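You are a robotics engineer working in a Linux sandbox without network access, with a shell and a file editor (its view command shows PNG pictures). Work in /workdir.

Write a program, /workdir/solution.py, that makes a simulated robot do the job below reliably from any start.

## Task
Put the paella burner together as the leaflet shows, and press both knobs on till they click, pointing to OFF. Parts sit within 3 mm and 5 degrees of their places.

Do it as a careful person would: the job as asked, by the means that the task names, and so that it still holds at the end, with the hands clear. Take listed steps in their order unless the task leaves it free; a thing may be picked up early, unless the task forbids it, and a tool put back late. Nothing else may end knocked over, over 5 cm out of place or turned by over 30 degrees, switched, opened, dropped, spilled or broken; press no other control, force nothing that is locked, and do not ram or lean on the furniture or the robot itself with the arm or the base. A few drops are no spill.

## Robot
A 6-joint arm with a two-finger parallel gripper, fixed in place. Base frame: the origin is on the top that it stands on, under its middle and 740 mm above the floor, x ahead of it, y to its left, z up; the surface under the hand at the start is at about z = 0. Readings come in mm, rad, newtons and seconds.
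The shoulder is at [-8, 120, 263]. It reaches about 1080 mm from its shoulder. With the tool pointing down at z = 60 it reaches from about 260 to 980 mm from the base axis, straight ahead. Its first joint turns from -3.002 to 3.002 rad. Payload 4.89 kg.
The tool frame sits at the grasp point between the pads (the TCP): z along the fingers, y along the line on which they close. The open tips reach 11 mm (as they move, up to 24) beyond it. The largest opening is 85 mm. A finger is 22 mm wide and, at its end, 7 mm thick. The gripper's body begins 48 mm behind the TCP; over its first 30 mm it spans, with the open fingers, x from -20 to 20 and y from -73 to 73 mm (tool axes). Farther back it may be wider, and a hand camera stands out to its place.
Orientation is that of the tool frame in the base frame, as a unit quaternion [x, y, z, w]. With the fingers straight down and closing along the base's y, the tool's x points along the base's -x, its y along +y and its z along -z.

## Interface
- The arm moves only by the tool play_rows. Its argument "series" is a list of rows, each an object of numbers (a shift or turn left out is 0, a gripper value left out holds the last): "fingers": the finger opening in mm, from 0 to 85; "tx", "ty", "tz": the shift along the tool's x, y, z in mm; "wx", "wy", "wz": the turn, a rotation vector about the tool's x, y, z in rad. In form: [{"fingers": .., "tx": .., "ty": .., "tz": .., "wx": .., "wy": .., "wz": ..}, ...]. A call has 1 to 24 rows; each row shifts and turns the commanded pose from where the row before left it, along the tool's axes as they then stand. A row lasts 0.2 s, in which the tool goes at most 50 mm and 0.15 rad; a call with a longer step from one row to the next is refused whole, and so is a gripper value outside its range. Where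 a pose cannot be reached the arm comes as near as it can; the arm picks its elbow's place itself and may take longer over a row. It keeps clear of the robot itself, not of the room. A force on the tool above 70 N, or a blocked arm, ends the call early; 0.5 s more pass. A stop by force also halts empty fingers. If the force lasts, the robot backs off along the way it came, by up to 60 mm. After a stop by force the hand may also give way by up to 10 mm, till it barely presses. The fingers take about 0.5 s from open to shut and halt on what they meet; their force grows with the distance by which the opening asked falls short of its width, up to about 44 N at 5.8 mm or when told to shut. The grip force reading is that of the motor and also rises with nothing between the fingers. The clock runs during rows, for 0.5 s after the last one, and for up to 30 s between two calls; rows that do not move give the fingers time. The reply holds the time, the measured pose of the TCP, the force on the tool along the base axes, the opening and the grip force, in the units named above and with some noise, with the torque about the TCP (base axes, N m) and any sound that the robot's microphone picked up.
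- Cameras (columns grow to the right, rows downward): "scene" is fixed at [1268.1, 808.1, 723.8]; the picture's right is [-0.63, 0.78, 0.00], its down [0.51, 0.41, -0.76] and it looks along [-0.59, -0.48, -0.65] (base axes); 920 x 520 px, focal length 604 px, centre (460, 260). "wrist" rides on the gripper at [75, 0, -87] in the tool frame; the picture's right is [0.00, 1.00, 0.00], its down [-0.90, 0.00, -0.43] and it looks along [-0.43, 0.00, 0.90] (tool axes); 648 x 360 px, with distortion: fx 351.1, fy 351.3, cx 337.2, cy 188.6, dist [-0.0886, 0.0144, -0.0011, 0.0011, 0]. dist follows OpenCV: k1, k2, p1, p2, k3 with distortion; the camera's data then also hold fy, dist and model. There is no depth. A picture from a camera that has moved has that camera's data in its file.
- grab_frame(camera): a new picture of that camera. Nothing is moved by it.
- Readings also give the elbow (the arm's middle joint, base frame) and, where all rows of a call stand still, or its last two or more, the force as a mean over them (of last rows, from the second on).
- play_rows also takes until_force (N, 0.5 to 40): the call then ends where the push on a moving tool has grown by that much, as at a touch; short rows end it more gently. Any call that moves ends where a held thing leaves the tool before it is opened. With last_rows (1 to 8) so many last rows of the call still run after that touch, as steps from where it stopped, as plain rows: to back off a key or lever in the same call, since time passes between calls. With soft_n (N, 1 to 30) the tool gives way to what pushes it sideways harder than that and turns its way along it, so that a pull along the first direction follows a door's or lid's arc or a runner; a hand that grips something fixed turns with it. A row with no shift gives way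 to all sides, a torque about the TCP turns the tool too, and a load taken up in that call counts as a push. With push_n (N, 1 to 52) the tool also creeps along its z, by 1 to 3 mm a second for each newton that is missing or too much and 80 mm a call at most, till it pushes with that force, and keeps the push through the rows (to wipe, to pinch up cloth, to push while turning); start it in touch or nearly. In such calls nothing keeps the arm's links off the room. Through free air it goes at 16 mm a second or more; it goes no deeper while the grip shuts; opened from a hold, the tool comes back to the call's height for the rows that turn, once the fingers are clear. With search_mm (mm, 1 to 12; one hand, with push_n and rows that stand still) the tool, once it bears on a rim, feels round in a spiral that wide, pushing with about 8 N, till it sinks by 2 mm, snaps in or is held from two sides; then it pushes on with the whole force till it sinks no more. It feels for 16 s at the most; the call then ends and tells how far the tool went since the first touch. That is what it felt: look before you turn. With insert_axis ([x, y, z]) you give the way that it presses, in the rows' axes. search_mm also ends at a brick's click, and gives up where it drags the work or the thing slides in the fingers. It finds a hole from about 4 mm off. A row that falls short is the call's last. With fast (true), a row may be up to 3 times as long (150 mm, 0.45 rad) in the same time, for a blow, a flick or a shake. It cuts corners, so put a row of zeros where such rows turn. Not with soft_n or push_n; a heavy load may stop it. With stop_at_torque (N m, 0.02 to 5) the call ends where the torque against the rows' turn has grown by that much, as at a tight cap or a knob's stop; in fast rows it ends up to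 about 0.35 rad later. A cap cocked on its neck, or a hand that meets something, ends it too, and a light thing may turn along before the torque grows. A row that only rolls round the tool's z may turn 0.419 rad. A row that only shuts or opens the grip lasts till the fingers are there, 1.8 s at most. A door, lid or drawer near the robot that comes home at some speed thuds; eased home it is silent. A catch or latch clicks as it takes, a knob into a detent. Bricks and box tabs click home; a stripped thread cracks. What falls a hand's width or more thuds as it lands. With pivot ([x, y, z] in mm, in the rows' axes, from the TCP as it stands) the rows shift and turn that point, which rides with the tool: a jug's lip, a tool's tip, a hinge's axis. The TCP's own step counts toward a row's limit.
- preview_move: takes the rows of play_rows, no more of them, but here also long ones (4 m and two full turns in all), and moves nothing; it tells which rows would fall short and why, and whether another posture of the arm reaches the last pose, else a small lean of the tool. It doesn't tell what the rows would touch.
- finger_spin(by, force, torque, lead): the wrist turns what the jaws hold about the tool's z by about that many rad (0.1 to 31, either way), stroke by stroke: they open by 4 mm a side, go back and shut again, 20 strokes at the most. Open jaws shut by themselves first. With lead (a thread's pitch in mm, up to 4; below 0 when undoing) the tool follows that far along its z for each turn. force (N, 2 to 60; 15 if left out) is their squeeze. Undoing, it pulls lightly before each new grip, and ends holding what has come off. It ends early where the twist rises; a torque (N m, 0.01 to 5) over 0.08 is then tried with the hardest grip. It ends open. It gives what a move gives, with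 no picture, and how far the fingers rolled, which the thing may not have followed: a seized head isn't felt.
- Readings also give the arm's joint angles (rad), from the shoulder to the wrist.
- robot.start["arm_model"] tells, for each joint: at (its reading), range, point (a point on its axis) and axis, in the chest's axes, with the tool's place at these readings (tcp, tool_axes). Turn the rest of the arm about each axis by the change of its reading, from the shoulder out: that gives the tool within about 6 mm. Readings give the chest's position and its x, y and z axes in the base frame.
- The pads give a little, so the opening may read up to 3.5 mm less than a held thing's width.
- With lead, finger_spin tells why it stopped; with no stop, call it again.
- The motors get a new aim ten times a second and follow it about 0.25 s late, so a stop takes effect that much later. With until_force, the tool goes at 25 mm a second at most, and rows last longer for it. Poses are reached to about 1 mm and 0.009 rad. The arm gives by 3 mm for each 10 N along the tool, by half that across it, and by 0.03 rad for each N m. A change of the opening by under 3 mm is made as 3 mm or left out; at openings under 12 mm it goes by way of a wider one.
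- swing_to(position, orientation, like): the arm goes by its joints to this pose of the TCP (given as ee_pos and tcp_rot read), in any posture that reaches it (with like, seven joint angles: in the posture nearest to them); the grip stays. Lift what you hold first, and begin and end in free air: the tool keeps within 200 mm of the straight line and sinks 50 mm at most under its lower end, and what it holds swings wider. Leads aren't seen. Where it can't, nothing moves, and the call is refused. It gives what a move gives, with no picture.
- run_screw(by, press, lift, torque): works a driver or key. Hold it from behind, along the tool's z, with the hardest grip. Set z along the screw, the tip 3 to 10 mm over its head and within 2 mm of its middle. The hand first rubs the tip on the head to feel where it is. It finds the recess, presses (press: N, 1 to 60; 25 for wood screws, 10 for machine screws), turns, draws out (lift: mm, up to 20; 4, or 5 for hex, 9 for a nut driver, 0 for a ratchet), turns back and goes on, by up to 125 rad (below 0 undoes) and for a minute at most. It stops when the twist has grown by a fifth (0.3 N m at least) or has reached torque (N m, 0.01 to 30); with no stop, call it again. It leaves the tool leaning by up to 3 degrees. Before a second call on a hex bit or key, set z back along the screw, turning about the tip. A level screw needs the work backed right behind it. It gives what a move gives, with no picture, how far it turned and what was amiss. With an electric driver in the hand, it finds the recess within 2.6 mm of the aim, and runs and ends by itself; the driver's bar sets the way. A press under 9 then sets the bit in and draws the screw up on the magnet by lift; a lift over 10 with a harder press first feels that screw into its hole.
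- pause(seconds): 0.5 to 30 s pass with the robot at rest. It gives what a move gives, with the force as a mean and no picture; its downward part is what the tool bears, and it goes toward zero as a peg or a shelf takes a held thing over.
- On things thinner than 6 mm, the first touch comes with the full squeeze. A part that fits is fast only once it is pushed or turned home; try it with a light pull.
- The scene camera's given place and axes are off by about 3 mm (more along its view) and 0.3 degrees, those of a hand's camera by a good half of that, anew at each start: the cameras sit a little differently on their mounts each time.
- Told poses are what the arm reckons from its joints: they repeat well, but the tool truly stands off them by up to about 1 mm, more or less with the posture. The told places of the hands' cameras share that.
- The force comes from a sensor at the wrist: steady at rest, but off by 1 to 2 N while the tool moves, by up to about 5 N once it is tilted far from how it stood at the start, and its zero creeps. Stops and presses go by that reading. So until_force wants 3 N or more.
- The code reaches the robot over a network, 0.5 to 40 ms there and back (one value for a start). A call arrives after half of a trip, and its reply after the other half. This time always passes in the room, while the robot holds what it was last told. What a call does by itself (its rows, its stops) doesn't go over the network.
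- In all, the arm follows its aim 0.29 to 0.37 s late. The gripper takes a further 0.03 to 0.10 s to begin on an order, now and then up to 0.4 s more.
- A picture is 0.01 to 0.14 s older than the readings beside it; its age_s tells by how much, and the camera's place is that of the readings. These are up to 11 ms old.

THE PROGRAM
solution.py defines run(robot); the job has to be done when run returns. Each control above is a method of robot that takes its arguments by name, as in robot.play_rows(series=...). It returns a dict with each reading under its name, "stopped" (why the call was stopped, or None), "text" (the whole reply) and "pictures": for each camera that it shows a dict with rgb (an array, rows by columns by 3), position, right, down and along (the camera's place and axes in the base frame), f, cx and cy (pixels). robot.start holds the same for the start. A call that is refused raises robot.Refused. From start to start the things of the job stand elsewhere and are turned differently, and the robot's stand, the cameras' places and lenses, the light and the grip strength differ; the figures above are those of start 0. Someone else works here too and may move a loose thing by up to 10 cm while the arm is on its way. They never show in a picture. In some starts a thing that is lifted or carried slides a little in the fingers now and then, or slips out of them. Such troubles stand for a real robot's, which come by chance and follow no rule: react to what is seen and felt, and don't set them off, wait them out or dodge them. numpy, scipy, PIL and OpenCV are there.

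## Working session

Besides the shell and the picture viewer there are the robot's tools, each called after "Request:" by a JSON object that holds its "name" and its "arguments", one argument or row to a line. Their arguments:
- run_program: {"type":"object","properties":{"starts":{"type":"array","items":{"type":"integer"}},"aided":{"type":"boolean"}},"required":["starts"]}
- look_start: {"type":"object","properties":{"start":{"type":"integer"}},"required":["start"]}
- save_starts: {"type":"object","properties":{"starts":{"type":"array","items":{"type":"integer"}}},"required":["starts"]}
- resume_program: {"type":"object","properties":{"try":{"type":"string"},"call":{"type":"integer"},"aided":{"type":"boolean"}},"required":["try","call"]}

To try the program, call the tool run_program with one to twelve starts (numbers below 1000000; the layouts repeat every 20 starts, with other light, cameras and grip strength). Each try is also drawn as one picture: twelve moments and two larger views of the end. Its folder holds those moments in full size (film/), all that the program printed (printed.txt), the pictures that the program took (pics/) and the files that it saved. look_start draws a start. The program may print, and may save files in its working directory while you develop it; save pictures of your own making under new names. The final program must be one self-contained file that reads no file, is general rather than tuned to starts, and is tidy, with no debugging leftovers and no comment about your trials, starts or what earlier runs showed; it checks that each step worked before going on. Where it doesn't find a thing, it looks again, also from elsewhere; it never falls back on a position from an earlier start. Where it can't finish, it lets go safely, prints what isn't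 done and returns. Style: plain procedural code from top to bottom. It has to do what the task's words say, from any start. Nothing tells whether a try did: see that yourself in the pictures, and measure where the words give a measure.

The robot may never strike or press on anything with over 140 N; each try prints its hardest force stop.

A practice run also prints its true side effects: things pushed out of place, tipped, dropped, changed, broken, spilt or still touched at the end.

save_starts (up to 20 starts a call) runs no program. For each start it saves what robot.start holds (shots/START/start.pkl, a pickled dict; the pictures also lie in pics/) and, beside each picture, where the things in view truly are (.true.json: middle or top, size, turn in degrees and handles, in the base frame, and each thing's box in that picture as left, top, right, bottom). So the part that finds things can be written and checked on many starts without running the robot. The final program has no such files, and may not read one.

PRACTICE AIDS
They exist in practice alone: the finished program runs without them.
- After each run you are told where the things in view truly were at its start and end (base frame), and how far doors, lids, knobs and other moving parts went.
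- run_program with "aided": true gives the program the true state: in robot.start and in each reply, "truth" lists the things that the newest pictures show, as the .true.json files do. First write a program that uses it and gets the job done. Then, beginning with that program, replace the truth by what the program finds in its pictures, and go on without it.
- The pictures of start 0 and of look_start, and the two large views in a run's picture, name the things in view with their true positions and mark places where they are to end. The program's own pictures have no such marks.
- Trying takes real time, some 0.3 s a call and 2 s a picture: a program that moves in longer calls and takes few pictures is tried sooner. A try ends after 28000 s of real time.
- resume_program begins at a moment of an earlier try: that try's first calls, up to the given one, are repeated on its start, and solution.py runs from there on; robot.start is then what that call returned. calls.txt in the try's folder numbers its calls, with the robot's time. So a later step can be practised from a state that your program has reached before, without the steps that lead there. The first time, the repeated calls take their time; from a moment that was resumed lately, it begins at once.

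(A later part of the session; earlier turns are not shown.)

```bash
cd /workdir; ls; wc -l src/*.py dev/*.py; cat mk.sh; cat src/p1_models.py
```

```text
__pycache__
dev
mk.sh
pics
runs
shots
solution.py
src
start0
  253 src/p1_models.py
  253 src/p2_vision.py
  208 src/p3_motion.py
  260 src/p4_finding.py
  105 src/p5_planning.py
  130 src/p6_steps.py
   40 dev/dbg.py
   20 dev/ev1.py
   34 dev/ex1.py
   18 dev/ex2.py
   23 dev/ex3.py
   26 dev/ex4.py
   12 dev/ex5.py
   18 dev/ex6.py
   36 dev/ex_base.py
   20 dev/fitframe.py
   49 dev/fitparts.py
   23 dev/geo.py
   32 dev/kin.py
   33 dev/load.py
  120 dev/mod.py
    8 dev/pp.py
   13 dev/sheet.py
   23 dev/t.py
 1757 total
#!/bin/sh
cd /workdir; (for f in src/p[0-9]*.py; do cat $f; printf '\n\n'; done; cat dev/dbg.py $1) > solution.py; python -m py_compile solution.py
"""Assemble the paella burner: small ring, large ring, three pan supports, two knobs.

Parts are found by fitting solid models to the edges in calibrated pictures. Grips and
paths are checked against these models, parts are set in under force control, and each
step is confirmed by looking at the result. Units are mm, rad and N; poses are 4x4 matrices.
"""
import cv2
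import numpy as np
from scipy.ndimage import gaussian_filter1d
from scipy.spatial import ConvexHull, cKDTree
from scipy.spatial.transform import Rotation

# ---------------------------------------------------------------- geometry

X, Y, Z = np.eye(3)
DEG = np.pi / 180
norm = np.linalg.norm
inv = np.linalg.inv


def turn(vector):
    return Rotation.from_rotvec(vector).as_matrix()


def rotvec(matrix):
    return Rotation.from_matrix(matrix[:3, :3]).as_rotvec()


def pose(position=(0, 0, 0), rotation=np.eye(3)):
    T = np.eye(4)
    T[:3, :3], T[:3, 3] = rotation, position
    return T


def flat_pose(x, y, z, yaw):
    return pose((x, y, z), turn(Z * yaw))


def apply(T, points):
    return np.asarray(points, float) @ T[:3, :3].T + T[:3, 3]


def raised(T, height):
    return pose(Z * height) @ T


def heading(vector):
    return np.arctan2(vector[1], vector[0])


def wrap(angle, period=2 * np.pi):
    return (angle + period / 2) % period - period / 2


def unit(vectors):
    return vectors / norm(vectors, axis=-1, keepdims=True)


def gap(A, B):
    """Distance and angle between two poses."""
    return norm(A[:3, 3] - B[:3, 3]), norm(rotvec(inv(A) @ B))


def blend(A, B, share):
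    return pose(A[:3, 3] + share * (B[:3, 3] - A[:3, 3]), A[:3, :3] @ turn(share * rotvec(inv(A) @ B)))


# ---------------------------------------------------------------- models: lists of convex solids

def box(x0, x1, y0, y1, z0, z1):
    return np.array([(x, y, z) for x in (x0, x1) for y in (y0, y1) for z in (z0, z1)], float)


def bevelled(x0, x1, y0, y1, z0, z1, c):
    return np.vstack([box(x0, x1, y0 + c, y1 - c, z0 + c, z1 - c), box(x0 + c, x1 - c, y0, y1, z0 + c, z1 - c),
                      box(x0 + c, x1 - c, y0 + c, y1 - c, z0, z1)])


def circle(radius, count, phase=0.0):
    angles = (np.arange(count) + phase) * 2 * np.pi / count
    return radius * np.c_[np.cos(angles), np.sin(angles), np.zeros(count)]


def rod(start, end, radius, sides=20):
    start, end = np.array(start, float), np.array(end, float)
    rim = circle(radius * (1 + (np.pi / sides) ** 2 / 3), sides) @ np.linalg.svd([end - start])[2][[1, 2, 0]]
    return np.vstack([start + rim, end + rim])


def upright(x, y, z0, z1, radius):
    return rod((x, y, z0), (x, y, z1), radius)


def solid(paint, *corners):
    corners = np.vstack(corners)
    return {"paint": paint, "corners": corners, "planes": np.unique(ConvexHull(corners).equations.round(5), axis=0)}


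def placed(solids, T):
    back = inv(T)
    return [{"paint": s["paint"], "corners": apply(T, s["corners"]), "planes": s["planes"] @ back} for s in solids]


def skin(solids, spacing):
    """Points all over the surface of some solids."""
    points = []
    for s in solids:
        for a, b, c in s["corners"][ConvexHull(s["corners"]).simplices]:
            n = int(max(norm(b - a), norm(c - a), norm(c - b)) / spacing) + 1
            i, j = np.triu_indices(n + 1)
            points.append(a + np.outer(i / n, b - a) + np.outer(1 - j / n, c - a))
    points = np.vstack(points)
    return points[np.unique(np.round(points / spacing), axis=0, return_index=True)[1]]


def frame_solids():
    """Origin on the table under the hub, x towards the valve plate and its OFF marks."""
    solids = [solid("black", upright(0, 0, 34, 55, 14)), solid("white", box(176.5, 247.2, -55.5, 55.5, 65, 66)),
              solid("black", rod((200, -70, 44), (200, 64, 44), 9)), solid("dull", rod((200, 64, 44), (200, 97, 44), 5))]
    for k in range(3):
        spoke = [bevelled(140, 160, -10, 10, 4, 85, 0.4), upright(150, 0, 0, 5, 10.3), box(0, 150 if k else 195, -3, 3, 36, 53)]
        spoke += [upright(r, 0, 52, 67, 8) for r in (55, 110) if k]
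        solids += placed([solid("black", c) for c in spoke], flat_pose(0, 0, 0, k * 120 * DEG))
    for x, y in (SPIGOT["small ring"], SPIGOT["large ring"]):
        solids += [solid("brass", upright(x, y, 40, 67, 12)), solid("black", rod((x, y, 46), (190, y, 46), 5.9)),
                   solid("brass", upright(200, y, 65, 68, 7)), solid("brass", upright(200, y, 66, 80, 3)),
                   solid("dull", box(189, 211, y - 9, y + 9, 33, 60))]
    return solids


def ring_solids(name, pieces=48):
    """Origin at the level of the legs' tips; the axes are those of the frame when the ring is on it."""
    radius = RADIUS[name]
    section = circle(9.15, 16)[:, [0, 2, 1]] + (radius * (1 + (np.pi / pieces) ** 2 / 3), 0, 30)
    piece = [solid("red", section, section @ turn(Z * 2 * np.pi / pieces).T)]
    solids = [placed(piece, flat_pose(0, 0, 0, 2 * np.pi * k / pieces))[0] for k in range(pieces)]
    solids += [solid("dull", upright(x, y, 0, 23, 4)) for x, y, _ in circle(radius, 3)[1:]]
    return solids + [solid("dull", upright(*SPIGOT[name], 0, 23, 8))]


def support_solids():
    """Origin in the middle of the shoulder, the peg down, the arm along x."""
    return [solid("black", bevelled(-8, 8, -8, 8, 0, 34, 1.2)),
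            solid("black", bevelled(-6.1, 6.1, -6.1, 6.1, -22, 2, 0.5), box(-4.5, 4.5, -4.5, 4.5, -24, -23)),
            solid("black", bevelled(0, 41, -4, 4, 18.2, 34, 0.6), bevelled(82, 85, -4, 4, 26.2, 34, 0.6))]


def knob_solids():
    """Origin in the middle of the underside, the pointer along x."""
    pointer = np.array([(1.6, -4.8, 24), (1.6, 4.8, 24), (15, 0, 24)])
    return [solid("black", rod((0, 0, 0), (0, 0, 6), 16, 32)), solid("black", bevelled(-15.1, 15.1, -6.2, 6.2, 5, 24, 0.5)),
            solid("white", pointer, pointer + 0.1 * Z)]


def leaflet_solids():
    """Origin in the middle of the lower edge, y towards the wall."""
    return [solid("white", box(-210, 210, 0, 3, 0, 4), box(-210, 210, 141, 144, 263, 267)),
            solid("dull", box(-210, 210, 3, 193, 0, 3), box(-210, 210, 141, 144, 258, 262))]


def wall_solids():
    """In the table's axes: the wall behind it, and a shelf on its brackets at either end."""
    shelf = [box(695, 1000, 172, 360, 682, 900), box(770, 805, 210, 360, 660, 682), box(770, 805, 335, 360, 540, 682)]
    return [solid("dull", c) for c in [box(-1000, 1000, 355, 356, 0, 900)] + shelf + [c * (-1, 1, 1) for c in shelf]]


RADIUS = {"small ring": 55.0, "large ring": 110.0}
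SPIGOT = {"small ring": (46.1, 30.0), "large ring": (105.8, -30.0)}
FLAME_HOLES = {"small ring": 23, "large ring": 46}
SOLIDS = {"frame": frame_solids(), "small ring": ring_solids("small ring"), "large ring": ring_solids("large ring"),
          "support": support_solids(), "knob": knob_solids(), "leaflet": leaflet_solids(),
          "holder": [solid("wood", box(-50, 50, -68, 68, 0, 30)), solid("wood", box(42, 50, -68, 68, 30, 54))]
          + [solid("hole", box(-36.7, -23.3, y - 6.7, y + 6.7, 29, 30.05)) for y in (-45, 0, 45)],
          "rice box": [solid("dull", box(-62, 62, -38, 38, 0, 185))],
          "wall": wall_solids(),
          "stand": [solid("dull", box(-118, 152, -215, 143, 68, 101)), solid("dull", upright(0, 0, 0, 70, 105)),
                    solid("dull", upright(-88, -172, 100, 900, 36))]}
SPACING = {"leaflet": 12, "wall": 30, "stand": 10, "rice box": 10}
SKIN = {kind: skin(solids, SPACING.get(kind, 3)) for kind, solids in SOLIDS.items()}

# Where each kind of part belongs, in the frame's axes, and how deep it goes in.
SEATS = {"small ring": [pose((0, 0, 56))], "large ring": [pose((0, 0, 56))],
         "support": [flat_pose(*p[:2], 85, heading(-p)) for p in circle(150, 3)],
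         "knob": [pose((200, y, 68)) for y in (-30, 30)]}
DEPTH = {"small ring": 11.0, "large ring": 11.0, "support": 24.0, "knob": 12.0}


def fingertip(opening):
    """How far the fingertips reach beyond the TCP."""
    return 10.5 + 0.93 * (np.sqrt(57.15 ** 2 - (opening / 2 - 4.9) ** 2) - 43.04)


def finger_solids(opening, swell=0.0):
    tip, face, s = fingertip(opening), opening / 2, swell
    finger = [solid("hand", box(-11 - s, 11 + s, face - s, face + 7 + s, tip - 38, tip + s)),
              solid("hand", box(-9 - s, 9 + s, face + 1, face + 13 + s, tip - 45, tip - 6 + s)),
              solid("hand", box(-15 - s, 15 + s, face + 1 - s, face + 28 + s, tip - 52, tip - 38 + s),
                    box(-20, 20, 5, 64 + opening / 8.5 + s, -96, -62))]
    return finger + placed(finger, flat_pose(0, 0, 0, np.pi))


HAND_BODY = [solid("hand", c) for c in (box(-17, 17, -46, 46, -105, -48), rod((0, 0, -295), (0, 0, -103), 40, 10),
                                        box(-54, -30, -16, 16, -123, -85), box(63, 99, -16, 16, -120, -85),
                                        box(38, 70, -8, 8, -128, -104))]
CAMERA = pose((75, 0, -86.5), np.array([Y, unit(np.array([-0.9025, 0, -0.4307])), unit(np.array([-0.4307, 0, 0.9025]))]).T)

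# ---------------------------------------------------------------- the arm

SHOULDER = np.array([60.0, 0.0, 263.0])
UPPER_ARM, FOREARM, WRIST_OFFSET, WRIST_LINK, HAND_LENGTH = 425.0, 392.2, 134.0, 100.0, 242.0
JOINT_MIN = np.array([-2.9, -1.6, 0.25, -1.1, 0.3, -2.98])
JOINT_MAX = np.array([2.9, 1.9, 2.78, 4.7, 2.84, 2.98])


def arm_at(q):
    """Tool pose and the line through the arm's joints, from the base out."""
    out, side = turn(Z * q[0]).T[:2]
    elbow = SHOULDER + UPPER_ARM * (np.sin(q[1]) * out + np.cos(q[1]) * Z)
    wrist = elbow + FOREARM * (np.sin(q[1] + q[2]) * out + np.cos(q[1] + q[2]) * Z)
    pitch = q[1] + q[2] - q[3]
    link = np.cos(pitch) * out - np.sin(pitch) * Z
    z = np.cos(q[4]) * side - np.sin(q[4]) * (np.sin(pitch) * out + np.cos(pitch) * Z)
    x = -np.cos(q[5]) * link - np.sin(q[5]) * np.cross(z, link)
    hand = wrist + WRIST_OFFSET * side + WRIST_LINK * link
    line = [SHOULDER - 160 * Z, SHOULDER, SHOULDER + 138 * side, elbow + 138 * side, elbow, wrist,
            wrist + WRIST_OFFSET * side, hand]
    return pose(hand + HAND_LENGTH * z, np.c_[x, np.cross(z, x), z]), np.array(line)


def arm_solids(q):
    line = arm_at(q)[1]
    return [solid("hand", rod(a - 40 * unit(b - a), b + 40 * unit(b - a), radius, 8))
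            for a, b, radius in zip(line, line[1:], (80, 70, 65, 65, 50, 50, 50))]


def joints_for(T):
    """Elbow-up joint angles for a tool pose, or None where it is out of reach."""
    x, z = T[:3, 0], T[:3, 2]
    hand = T[:3, 3] - HAND_LENGTH * z - SHOULDER
    if norm(hand[:2]) < WRIST_OFFSET + 40:
        return None
    base = wrap(heading(hand) - np.arcsin(WRIST_OFFSET / norm(hand[:2])))
    out, side = turn(Z * base).T[:2]
    pitch = np.arctan2(-z @ out, -z[2])
    link = np.cos(pitch) * out - np.sin(pitch) * Z
    a, b = (hand - WRIST_LINK * link) @ out, (hand - WRIST_LINK * link)[2]
    elbow = np.arccos(np.clip((a * a + b * b - UPPER_ARM ** 2 - FOREARM ** 2) / (2 * UPPER_ARM * FOREARM), -1, 1))
    lift = np.arctan2(a, b) - np.arctan2(FOREARM * np.sin(elbow), UPPER_ARM + FOREARM * np.cos(elbow))
    q = np.array([base, lift, elbow, wrap(lift + elbow - pitch - 1.8) + 1.8, np.arccos(np.clip(z @ side, -1, 1)),
                  np.arctan2(-x @ np.cross(z, link), -x @ link)])
    return q if (q > JOINT_MIN).all() and (q < JOINT_MAX).all() else None
```

```bash
cd /workdir; cat src/p2_vision.py src/p3_motion.py
```

```text
# ---------------------------------------------------------------- pictures

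PAINTS = {"table": (180, 130, 70), "black": (40, 35, 35), "white": (200, 200, 200), "brass": (160, 110, 0),
          "red": (150, 35, 30), "wood": (150, 105, 55), "hole": (40, 35, 35), "dull": (np.nan,) * 3, "hand": (np.nan,) * 3}


def make_view(picture, hidden_by=()):
    """A picture with its camera's pose and lens, and the solids of the hand that stand in front of it."""
    axes = Rotation.from_matrix(np.c_[picture["right"], picture["down"], picture["along"]]).as_matrix()
    lens = np.array([[picture["f"], 0, picture["cx"]], [0, picture.get("fy", picture["f"]), picture["cy"]], [0, 0, 1]])
    return {"rgb": picture["rgb"], "T": pose(picture["position"], axes), "lens": lens,
            "dist": np.array(picture.get("dist", np.zeros(5)), float), "hand": list(hidden_by), "maps": {}}


def project(view, points):
    p = apply(inv(view["T"]), points)
    x, y = np.clip(np.moveaxis(p[..., :2] / np.maximum(p[..., 2:], 1), -1, 0), -1.6, 1.6)
    k1, k2, p1, p2, k3 = view["dist"]
    r = x * x + y * y
    scale = 1 + r * (k1 + r * (k2 + r * k3))
    bent = np.stack([x * scale + 2 * p1 * x * y + p2 * (r + 2 * x * x), y * scale + p1 * (r + 2 * y * y) + 2 * p2 * x * y], -1)
    return np.where(p[..., 2:] > 1, bent * np.diag(view["lens"])[:2] + view["lens"][:2, 2], -1e3)


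def rays(view, pixels):
    flat = cv2.undistortPoints(pixels.reshape(-1, 1, 2), view["lens"], view["dist"])[:, 0]
    return unit(np.c_[flat, np.ones(len(flat))] @ view["T"][:3, :3].T)


def in_picture(view, pixels, margin=4):
    return ((pixels > margin) & (pixels < np.array(view["rgb"].shape[1::-1]) - 1 - margin)).all(-1)


def sample(image, pixels, method=cv2.INTER_LINEAR):
    return cv2.remap(image, pixels.astype(np.float32), None, method)


def first_hit(solids, origin, directions):
    """For each ray, the number of the first solid that it meets (-1 for none) and how far that is."""
    far, which = np.full(len(directions), np.inf), np.full(len(directions), -1)
    for k, s in enumerate(solids):
        middle = s["corners"].mean(0)
        near = np.flatnonzero(norm(middle - origin) ** 2 - (directions @ (middle - origin)) ** 2
                              < ((s["corners"] - middle) ** 2).sum(1).max())
        if len(near):
            slope = directions[near] @ s["planes"][:, :3].T + 1e-12
            t = -(s["planes"] @ np.r_[origin, 1]) / slope
            enter, leave = np.where(slope < 0, t, 0).max(1), np.where(slope > 0, t, np.inf).min(1)
            hit = (enter < leave) & (enter < far[near])
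            far[near[hit]], which[near[hit]] = enter[hit], k
    return which, far


def in_sight(view, points, solids, slack=1.0):
    offset = points - view["T"][:3, 3]
    far = first_hit(solids + view["hand"], view["T"][:3, 3], unit(offset))[1]
    return (far > norm(offset, axis=1) - slack) & in_picture(view, project(view, points))


def uncovered(view, solids):
    """A picture that is 1 where neither the hand nor one of the solids is seen."""
    mask = np.ones(view["rgb"].shape[:2], np.float32)
    for s in list(solids) + view["hand"]:
        corners = s["corners"]
        points = np.vstack([a + np.linspace(0, 1, 9)[:, None, None] * (corners - a) for a in corners[::1 + len(corners) // 9]])
        local = apply(inv(view["T"]), points.reshape(-1, 3))
        ahead = (np.abs(local[:, :2]) < 1.55 * local[:, 2:]).all(1)
        if ahead.sum() > 2:
            pixels = project(view, points.reshape(-1, 3)[ahead])
            cv2.fillConvexPoly(mask, cv2.convexHull(pixels.round().astype(np.int32)), 0)
    return cv2.erode(mask, np.ones((3, 3)))


def ramp(value, low, high):
    return np.clip((value - low) / (high - low), 0, 1)


def colour_maps(view):
    """How much each pixel looks like each material (-1 to 1), judged against the wood in the same picture."""
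    if not view["maps"]:
        rgb = cv2.GaussianBlur(view["rgb"].astype(np.float32), (0, 0), 0.7)
        level = np.log(rgb + 8)
        redness, warmth, light = level[..., 0] - level[..., 1], level[..., 0] - level[..., 2], rgb[..., 0]
        wood = (warmth > 0.5) & (redness > 0.1) & (redness < 0.5) & (light > 50)
        usual = [np.median(m[wood]) for m in (redness, warmth, light)] if wood.sum() > 2000 else (0.28, 0.82, 140)
        redness, warmth = redness - usual[0], warmth - usual[1]
        span = 2 * int(np.clip(22 * view["lens"][0, 0] / view["T"][2, 3], 7, 70)) + 1
        around = cv2.morphologyEx(light, cv2.MORPH_CLOSE, np.ones((span, span)))
        shade = light / np.clip(around, 0.6 * usual[2], 1.25 * usual[2])
        grey, lit = ramp(warmth, -0.25, -0.42), ramp(light / usual[2], 0.4, 0.6)
        red = ramp(redness, 0.25, 0.5) * ramp(light, 20, 40)
        maps = {"red": red, "white": grey * lit, "brass": ramp(warmth, 0.5, 1.1) * lit * (1 - red),
                "wood": (1 - grey) * ramp(np.abs(redness), 0.25, 0.15) * ramp(light / usual[2], 0.3, 0.45),
                "dark": ramp(shade - 0.2 * grey, 0.68, 0.48) * (1 - red),
                "edge": ramp(np.hypot(*np.gradient(cv2.GaussianBlur(level[..., 0], (0, 0), 1))), 0.015, 0.06),
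                "dim": ramp(light / np.maximum(cv2.medianBlur(view["rgb"][..., 0].copy(), 151), 1), 1.0, 0.7)}
        view["maps"] = {name: (2 * m - 1).astype(np.float32) for name, m in maps.items()}
    return view["maps"]


# ---------------------------------------------------------------- coarse search

def marks(material, weight, points):
    """Template entries: the material is expected at these points, or not if the weight is negative."""
    return [(material, weight / len(points), p) for p in np.array(points, float)]


def grid(xs, ys, zs):
    return np.array([(x, y, z) for x in xs for y in ys for z in zs], float)


def search(views, templates, area, cell, yaws, known=(), count=1, apart=30):
    """The best (score, template number, pose) of templates that stand somewhere in an area of the table."""
    reach = int(max(norm(p[:2]) for template in templates for _, _, p in template) / cell) + 2
    low = np.min(area, 0)[:2]
    nx, ny = ((np.max(area, 0)[:2] - low) / cell).astype(int) + 1
    floor = np.stack(np.meshgrid(low[0] + cell * np.arange(-reach, nx + reach), low[1] + cell * np.arange(-reach, ny + reach), 0.0), -1)[:, :, 0]
    masks = [uncovered(view, [s for s in known if s["paint"] not in ("wood", "hole")]) for view in views]
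    layers = {}
    for material, z in {(m, 6 * round(p[2] / 6)) for template in templates for m, _, p in template}:
        total, weight = 0, 0
        for view, mask in zip(views, masks):
            pixels = project(view, floor + z * Z)
            total, weight = total + sample(colour_maps(view)[material] * mask, pixels), weight + sample(mask, pixels)
        layers[material, z] = cv2.GaussianBlur(total / np.maximum(weight, 1), (0, 0), 0.6)
    inside = cv2.fillConvexPoly(np.zeros((ny, nx), np.uint8), cv2.convexHull(((area[:, :2] - low) / cell).astype(np.int32)), 1)
    found = []
    for number, template in enumerate(templates):
        best, best_yaw = np.full((ny, nx), -9, np.float32), np.zeros((ny, nx))
        for yaw in yaws:
            score = np.zeros((ny, nx), np.float32)
            shifts = np.round(np.array([p for _, _, p in template]) @ turn(Z * yaw).T / cell).astype(int) + reach
            for (material, weight, p), (i, j, _) in zip(template, shifts):
                cv2.scaleAdd(layers[material, 6 * round(p[2] / 6)][j:j + ny, i:i + nx], weight, score, score)
            best_yaw[score > best] = yaw
            best = np.maximum(best, score)
        best[inside == 0] = -9
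        for _ in range(count):
            j, i = np.unravel_index(best.argmax(), best.shape)
            found.append((float(best[j, i]), number, flat_pose(low[0] + cell * i, low[1] + cell * j, 0, best_yaw[j, i])))
            cv2.circle(best, (int(i), int(j)), int(apart / cell), -9, -1)
    return sorted(found, key=lambda f: -f[0])


def every(degrees, span=360):
    return np.arange(0, span, degrees) * DEG


def around(point, reach):
    return circle(reach, 12) + (*point[:2], 0)


def border(x, y, z, step):
    """Points along a rectangle with half sides x and y."""
    return np.vstack([grid(np.arange(-x, x + 1, step), (-y, y), [z]), grid((-x, x), np.arange(-y, y + 1, step), [z])])


# ---------------------------------------------------------------- fitting a model to edges

def outline(solids, others, view, step):
    """Points of the solids' contours that should show as edges, with their colour channel and polarity."""
    to_camera, points, along, owner = inv(view["T"]), [], [], []
    for k, s in enumerate(solids):
        local = apply(to_camera, s["corners"])
        if s["paint"] in ("dull", "wood") or local[:, 2].min() < 30:
            continue
        flat = local[:, :2] / local[:, 2:] * view["lens"][0, 0]
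        a = cv2.convexHull(flat.astype(np.float32), returnPoints=False)[:, 0]
        b = np.roll(a, -1)
        ends = np.r_[0, np.cumsum(norm(flat[b] - flat[a], axis=1))]
        run = np.arange(step / 2, ends[-1], step)
        j = np.searchsorted(ends, run) - 1
        edge = s["corners"][b[j]] - s["corners"][a[j]]
        points.append(s["corners"][a[j]] + edge * ((run - ends[j]) / np.diff(ends)[j])[:, None])
        along.append(unit(edge))
        owner.append(np.full(len(j), k))
    if not points:
        return None
    points, along, owner = map(np.concatenate, (points, along, owner))
    pixels = project(view, points)
    keep = in_picture(view, pixels)
    if keep.sum() < 5:
        return None
    points, along, owner, pixels = points[keep], along[keep], owner[keep], pixels[keep]
    normal = unit(project(view, points + 0.1 * along) - pixels)[:, ::-1] * (1, -1)
    scene = solids + others + view["hand"]
    colours = np.array([PAINTS[s["paint"]] for s in scene] + [PAINTS["table"]], float)
    probes = np.vstack([pixels + shift * normal for shift in (-2, -0.3, 0.5, 2.5)])
    deep, inner, outer, far = first_hit(scene, view["T"][:3, 3], rays(view, probes))[0].reshape(4, -1)
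    contrast = np.nan_to_num(colours[outer] - colours[owner])
    channel = np.abs(contrast).argmax(1)
    contrast = contrast[np.arange(len(owner)), channel]
    keep = ((inner == owner) & (colours[deep] == colours[owner]).all(1) & (colours[far] == colours[outer]).all(1)
            & (np.abs(contrast) > 65))
    return [a[keep] for a in (points, pixels, normal, channel, np.sign(contrast))] if keep.sum() >= 5 else None


def edge_offsets(view, pixels, normal, channel, sign, reach):
    """How far along each normal the picture's edge lies, and whether there is one."""
    steps = np.arange(-reach - 1.5, reach + 1.51, 0.5)
    line, rgb = pixels[:, None] + steps[:, None] * normal[:, None], view["rgb"].astype(np.float32)
    profile = sum(sample(rgb, line + side * normal[:, None, ::-1] * (1, -1), cv2.INTER_CUBIC) for side in (-1, 0, 1)) / 3
    rows = np.arange(len(pixels))
    slope = gaussian_filter1d(profile[rows, :, channel], 1.3, axis=1, order=1, mode="nearest") * 2 * sign[:, None]
    j = (slope * np.exp(-0.5 * (steps / (reach + 1)) ** 2))[:, 3:-3].argmax(1) + 3
    j = j + (slope[rows, j + 1] > slope[rows, j]) - (slope[rows, j - 1] > slope[rows, j])
    before, peak, after = slope[rows, j - 1], slope[rows, j], slope[rows, j + 1]
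    offset = steps[j] + 0.25 * (before - after) / np.minimum(before - 2 * peak + after, -1e-6)
    return offset, (peak > 5) & (peak >= before) & (peak >= after)


LOOSE = np.array([8, 8, 8, 0.15, 0.15, 0.15])
ON_TABLE = np.array([8, 8, 0.3, 0.001, 0.001, 0.15])


def fit(kind, T, views, others=(), sigma=LOOSE, axes=None, reaches=(6, 4, 3, 2, 1.5), calibrate=False):
    """Move a model until its contours lie on the edges in the views.

    sigma tells how far it may shift and turn about the given axes (its own by default).
    Returns the pose, the share of the contour that is confirmed, and the camera's mounting error.
    """
    axes = T if axes is None else axes
    state = np.zeros(13)
    stiffness = 1 / np.r_[sigma, [3, 3, 8, 0.005, 0.005, 0.005] if calibrate else np.full(6, 1e-9), 0.3] ** 2
    result, mount, share = T, np.eye(4), 0.0
    for reach in reaches:
        solids, slopes, errors, expected = placed(SOLIDS[kind], result), [], [], 0
        for view in views:
            view = dict(view, T=view["T"] @ mount)
            contour = outline(solids, list(others), view, 2.5)
            if contour is None:
                continue
            points, pixels, normal, _, sign = contour
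            offset, seen = edge_offsets(view, *contour[1:], reach)
            g = np.stack([((project(view, points + 0.05 * e) - pixels) * normal).sum(1) / 0.05 for e in (X, Y, Z)], 1)
            columns = [side * v @ A[:3, :3] for side, A in ((1, axes), (-1, view["T"])) for v in (g, np.cross(points - A[:3, 3], g))]
            slopes.append(np.column_stack(columns + [sign])[seen])
            errors.append((state[12] * sign - offset)[seen])
            expected += len(points)
        if sum(map(len, errors)) < 15:
            return T, 0.0, mount
        slopes, errors, step = np.vstack(slopes), np.concatenate(errors), np.zeros(13)
        for _ in range(6):
            weights = 1 / (1 + ((errors + slopes @ step) / (0.22 * reach)) ** 2)
            step = -np.linalg.solve(slopes.T @ (weights[:, None] * slopes) + np.diag(stiffness),
                                    slopes.T @ (weights * errors) + stiffness * state)
        share = float((np.abs(errors + slopes @ step) < 0.8).sum() / expected)
        state += step
        result = axes @ pose(state[:3], turn(state[3:6])) @ inv(axes) @ T
        mount = pose(state[6:9], turn(state[9:12]))
    return result, share, mount


# ---------------------------------------------------------------- clearance

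ROOMY = 25.0
BULKY = ("leaflet", "wall", "stand", "rice box")


def solids_of(job, without=()):
    """The solids that may hide something on the table."""
    things = [t for t in job["things"] if t["kind"] != "wall" and not any(t is w for w in without)]
    return [s for thing in things for s in placed(SOLIDS[thing["kind"]], thing["T"])]


def obstacles(job, without=(), extra=()):
    """Surface points of what stands on the table; the coarsely known things are kept apart."""
    things = [t for t in job["things"] if not any(t is w for w in without)] + list(extra)
    fine, bulky = ([apply(t["T"], SKIN[t["kind"]]) for t in things if (t["kind"] in BULKY) == big] for big in (False, True))
    fine, bulky = np.vstack(fine + [-1000 * Z]), np.vstack(bulky)
    return {"points": np.vstack([fine, bulky]), "margin": np.r_[np.zeros(len(fine)), np.full(len(bulky), 7.0)],
            "for arm": np.vstack([fine[::25], bulky]), "fine": cKDTree(fine), "bulky": cKDTree(bulky)}


def from_segment(points, a, b):
    share = np.clip((points - a) @ (b - a) / ((b - a) @ (b - a)), 0, 1)
    return norm(points - a - share[:, None] * (b - a), axis=1).min(initial=1e3)


def hand_solids(opening, made={}):
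    if round(opening) not in made:
        made[round(opening)] = finger_solids(round(opening)) + HAND_BODY
    return made[round(opening)]


def clearance(room, T, opening, load=None):
    """The least gap left by hand, arm and load (points in the tool's axes) at a tool pose; negative if out of reach."""
    q = joints_for(T)
    if q is None:
        return -100.0
    hand, line = hand_solids(opening), arm_at(q)[1]
    corners = apply(T, np.vstack([s["corners"] for s in hand]))
    gaps = [ROOMY, corners[:, 2].min() + 1]
    local = apply(inv(T), room["points"])
    near = (np.abs(local - (20, 0, -135)) < (80 + ROOMY, 75 + ROOMY, 160 + ROOMY)).all(1)
    if near.any():
        gaps += [((local[near] @ s["planes"][:, :3].T + s["planes"][:, 3]).max(1) - room["margin"][near]).min() for s in hand]
    if load is not None:
        carried = apply(T, load)
        gaps += [room["fine"].query(carried, distance_upper_bound=ROOMY)[0].min() - 1,
                 room["bulky"].query(carried, distance_upper_bound=ROOMY)[0].min() - 7, carried[:, 2].min() + 6]
        corners = np.vstack([corners, carried])
    gaps += [from_segment(corners, line[k], line[k + 1]) - radius for k, radius in ((0, 85), (1, 75), (2, 70), (4, 58))]
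    gaps += [from_segment(room["for arm"], line[k], line[k + 1]) - radius for k, radius in ((2, 66), (3, 82), (4, 62), (5, 68), (6, 64))]
    gaps += [line[5:, 2].min() - 70]
    return min(gaps)


def straight(A, B, step=25.0):
    distance, angle = gap(A, B)
    count = int(max(distance / step, angle / (0.004 * step))) + 1
    return [blend(A, B, k / count) for k in range(1, count + 1)]


def by_joints(A, B):
    a, b = joints_for(A), joints_for(B)
    if a is None or b is None:
        return None
    count = int(max(np.abs(b - a).max() / 0.12, gap(A, B)[0] / 30)) + 1
    return [arm_at(a + (b - a) * k / count)[0] for k in range(1, count + 1)]


def way_up(room, T, height, opening, load):
    """Poses from T up to a height: straight up or, from under an overhang, with a step aside."""
    top = max(height - T[2, 3], 0)
    needed = min(clearance(room, T, opening, load) - 1, 6)
    for aside in np.vstack([np.zeros(3), circle(30, 8), circle(60, 8)]):
        low = pose(aside + Z * min(top, 12)) @ T
        way = straight(T, low, 12) + straight(low, pose(aside + Z * top) @ T, 15)
        if all(clearance(room, P, opening, load) >= needed for P in way):
            return way
        if load is None or joints_for(raised(T, top)) is None:
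            return None
    return None


def plan_way(room, start, goal, opening, load=None, hub=None):
    """Free poses from start to goal, over the lowest height that leaves room; failing that, by way of the hub."""
    for height in (0, 130, 170, 210, 260, 320, 380, 440):
        if 0 < height <= min(start[2, 3], goal[2, 3]):
            continue
        up, down = way_up(room, start, height, opening, load), way_up(room, goal, height, opening, load)
        across = up and down and by_joints(up[-1], down[-1])
        if across:
            needed = min(clearance(room, up[-1], opening, load) - 1, clearance(room, down[-1], opening, load) - 1, 15)
            if all(clearance(room, P, opening, load) >= max(needed, 3) for P in across):
                return [up, across, down[-2::-1] + [goal]]
    if hub is not None:
        first, second = plan_way(room, start, hub, opening, load), plan_way(room, hub, goal, opening, load)
        return first and second and first + second
    return None


# ---------------------------------------------------------------- moving

def note(job, reply):
    job["reply"] = reply
    job["tool"] = pose(reply["ee_pos"], Rotation.from_quat(reply["tcp_rot"]).as_matrix())
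    job["joints"] = np.delete(reply["joint angles"], 2)
    job["opening"] = reply["grip_width"]
    return reply


def rest(job, seconds=0.5):
    """Wait, and return the mean force on the tool."""
    return np.array(note(job, job["robot"].pause(seconds=seconds))["mean force"])


def paced(poses, pace):
    """Resample a path into rows of at most pace mm that start and end gently."""
    lengths = [max(d / pace, a / min(0.0045 * pace, 0.14), 1e-6) for d, a in map(gap, poses, poses[1:])]
    ends = np.r_[0, np.cumsum(lengths)]
    count = int(ends[-1]) + 1
    speeds = np.r_[0.35, 0.7, np.ones(count - 2), 0.65, 0.3] if count > 2 else np.array([0.4, 1, 0.6] if count > 1 else [1.0])
    reached = np.cumsum(speeds) / speeds.sum() * ends[-1]
    legs = np.minimum(np.searchsorted(ends, reached), len(lengths)) - 1
    return [blend(poses[k], poses[k + 1], (s - ends[k]) / lengths[k]) for k, s in zip(legs, reached)]


def follow(job, legs, pace=45.0, **options):
    """Move along some lists of poses. Returns None, or the reason why the move was cut short."""
    poses = [job["tool"]]
    for leg in legs:
        if max(gap(poses[-1], P)[0] + 100 * gap(poses[-1], P)[1] for P in leg) > 0.05:
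            poses += paced([poses[-1]] + leg, pace)
    steps = [inv(A) @ B for A, B in zip(poses, poses[1:])]
    rows = [dict(zip(("tx", "ty", "tz", "wx", "wy", "wz"), map(float, np.r_[S[:3, 3], rotvec(S)]))) for S in steps]
    for first in range(0, len(rows), 24):
        stopped = note(job, job["robot"].play_rows(series=rows[first:first + 24], **options))["stopped"]
        if stopped:
            return stopped
    return None


def glide(job, goal, pace=20.0, **options):
    return follow(job, [[goal]], pace, **options)


def set_fingers(job, opening):
    note(job, job["robot"].play_rows(series=[{"fingers": float(opening)}]))
    rest(job)


def load_of(job):
    held = job["held"]
    return None if held is None else apply(held["in hand"], SKIN[held["kind"]][::3])


def travel(job, goal):
    """Go to a pose through free air. Returns whether the hand got there."""
    room, load = obstacles(job, [job["held"]]), load_of(job)
    way = plan_way(room, job["tool"], goal, job["opening"], load, job["hub"])
    if way is None or follow(job, way, 45 if load is None else 32):
        return False
    return gap(job["tool"], goal)[0] < 10


# ---------------------------------------------------------------- looking

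def look(job):
    """A picture from the hand's camera, taken at rest."""
    rest(job)
    picture = job["robot"].grab_frame(camera="wrist")["pictures"]["wrist"]
    view = make_view(picture, placed(finger_solids(job["opening"], 1.2), job["tool"]) + arm_solids(job["joints"])[:4])
    view["T"] = view["T"] @ job["mount"]
    return view


def look_from_afar(job):
    picture = job["robot"].grab_frame(camera="scene")["pictures"]["scene"]
    return make_view(picture, placed(hand_solids(job["opening"]), job["tool"]) + arm_solids(job["joints"]))


def vantage(target, distance, bearing, slant):
    """The tool pose that shows a target above the fingers, along a line that is slant off the vertical."""
    axes = turn(Z * bearing) @ turn(-Y * (slant - 17 * DEG)) @ np.diag([-1.0, 1, -1])
    return pose(target - axes @ apply(CAMERA, distance * unit(np.array([0, -0.15, 1]))), axes)


def look_at(job, target, distance, slant, earlier=(), bearings=()):
    """Picture a target from about this distance and slant, from another side than in the earlier views."""
    room, options = obstacles(job, [job["held"]]), []
    for stretch in (1, 1.25, 1.6, 0.8):
        for lean in (0, -12, 12, 24, -24):
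            for way in every(20):
                T = vantage(target, distance * stretch, way, slant + lean * DEG)
                q = joints_for(T)
                if q is not None:
                    sight = unit(apply(T, CAMERA[:3, 3]) - target)
                    alike = sum(max(0, 0.55 - norm(sight - unit(v["T"][:3, 3] - target))) for v in earlier)
                    off = min((abs(wrap(way - bearing)) for bearing in bearings), default=0)
                    options.append((3 * abs(stretch - 1) + abs(lean) / 20 + 6 * alike + 1.5 * off + 0.2 * norm(q - job["joints"]), T))
    tries = 0
    for _, T in sorted(options, key=lambda o: o[0]):
        if tries < 6 and clearance(room, T, job["opening"], load_of(job)) > 18:
            if travel(job, T):
                return [look(job)]
            tries += 1
    return []
```

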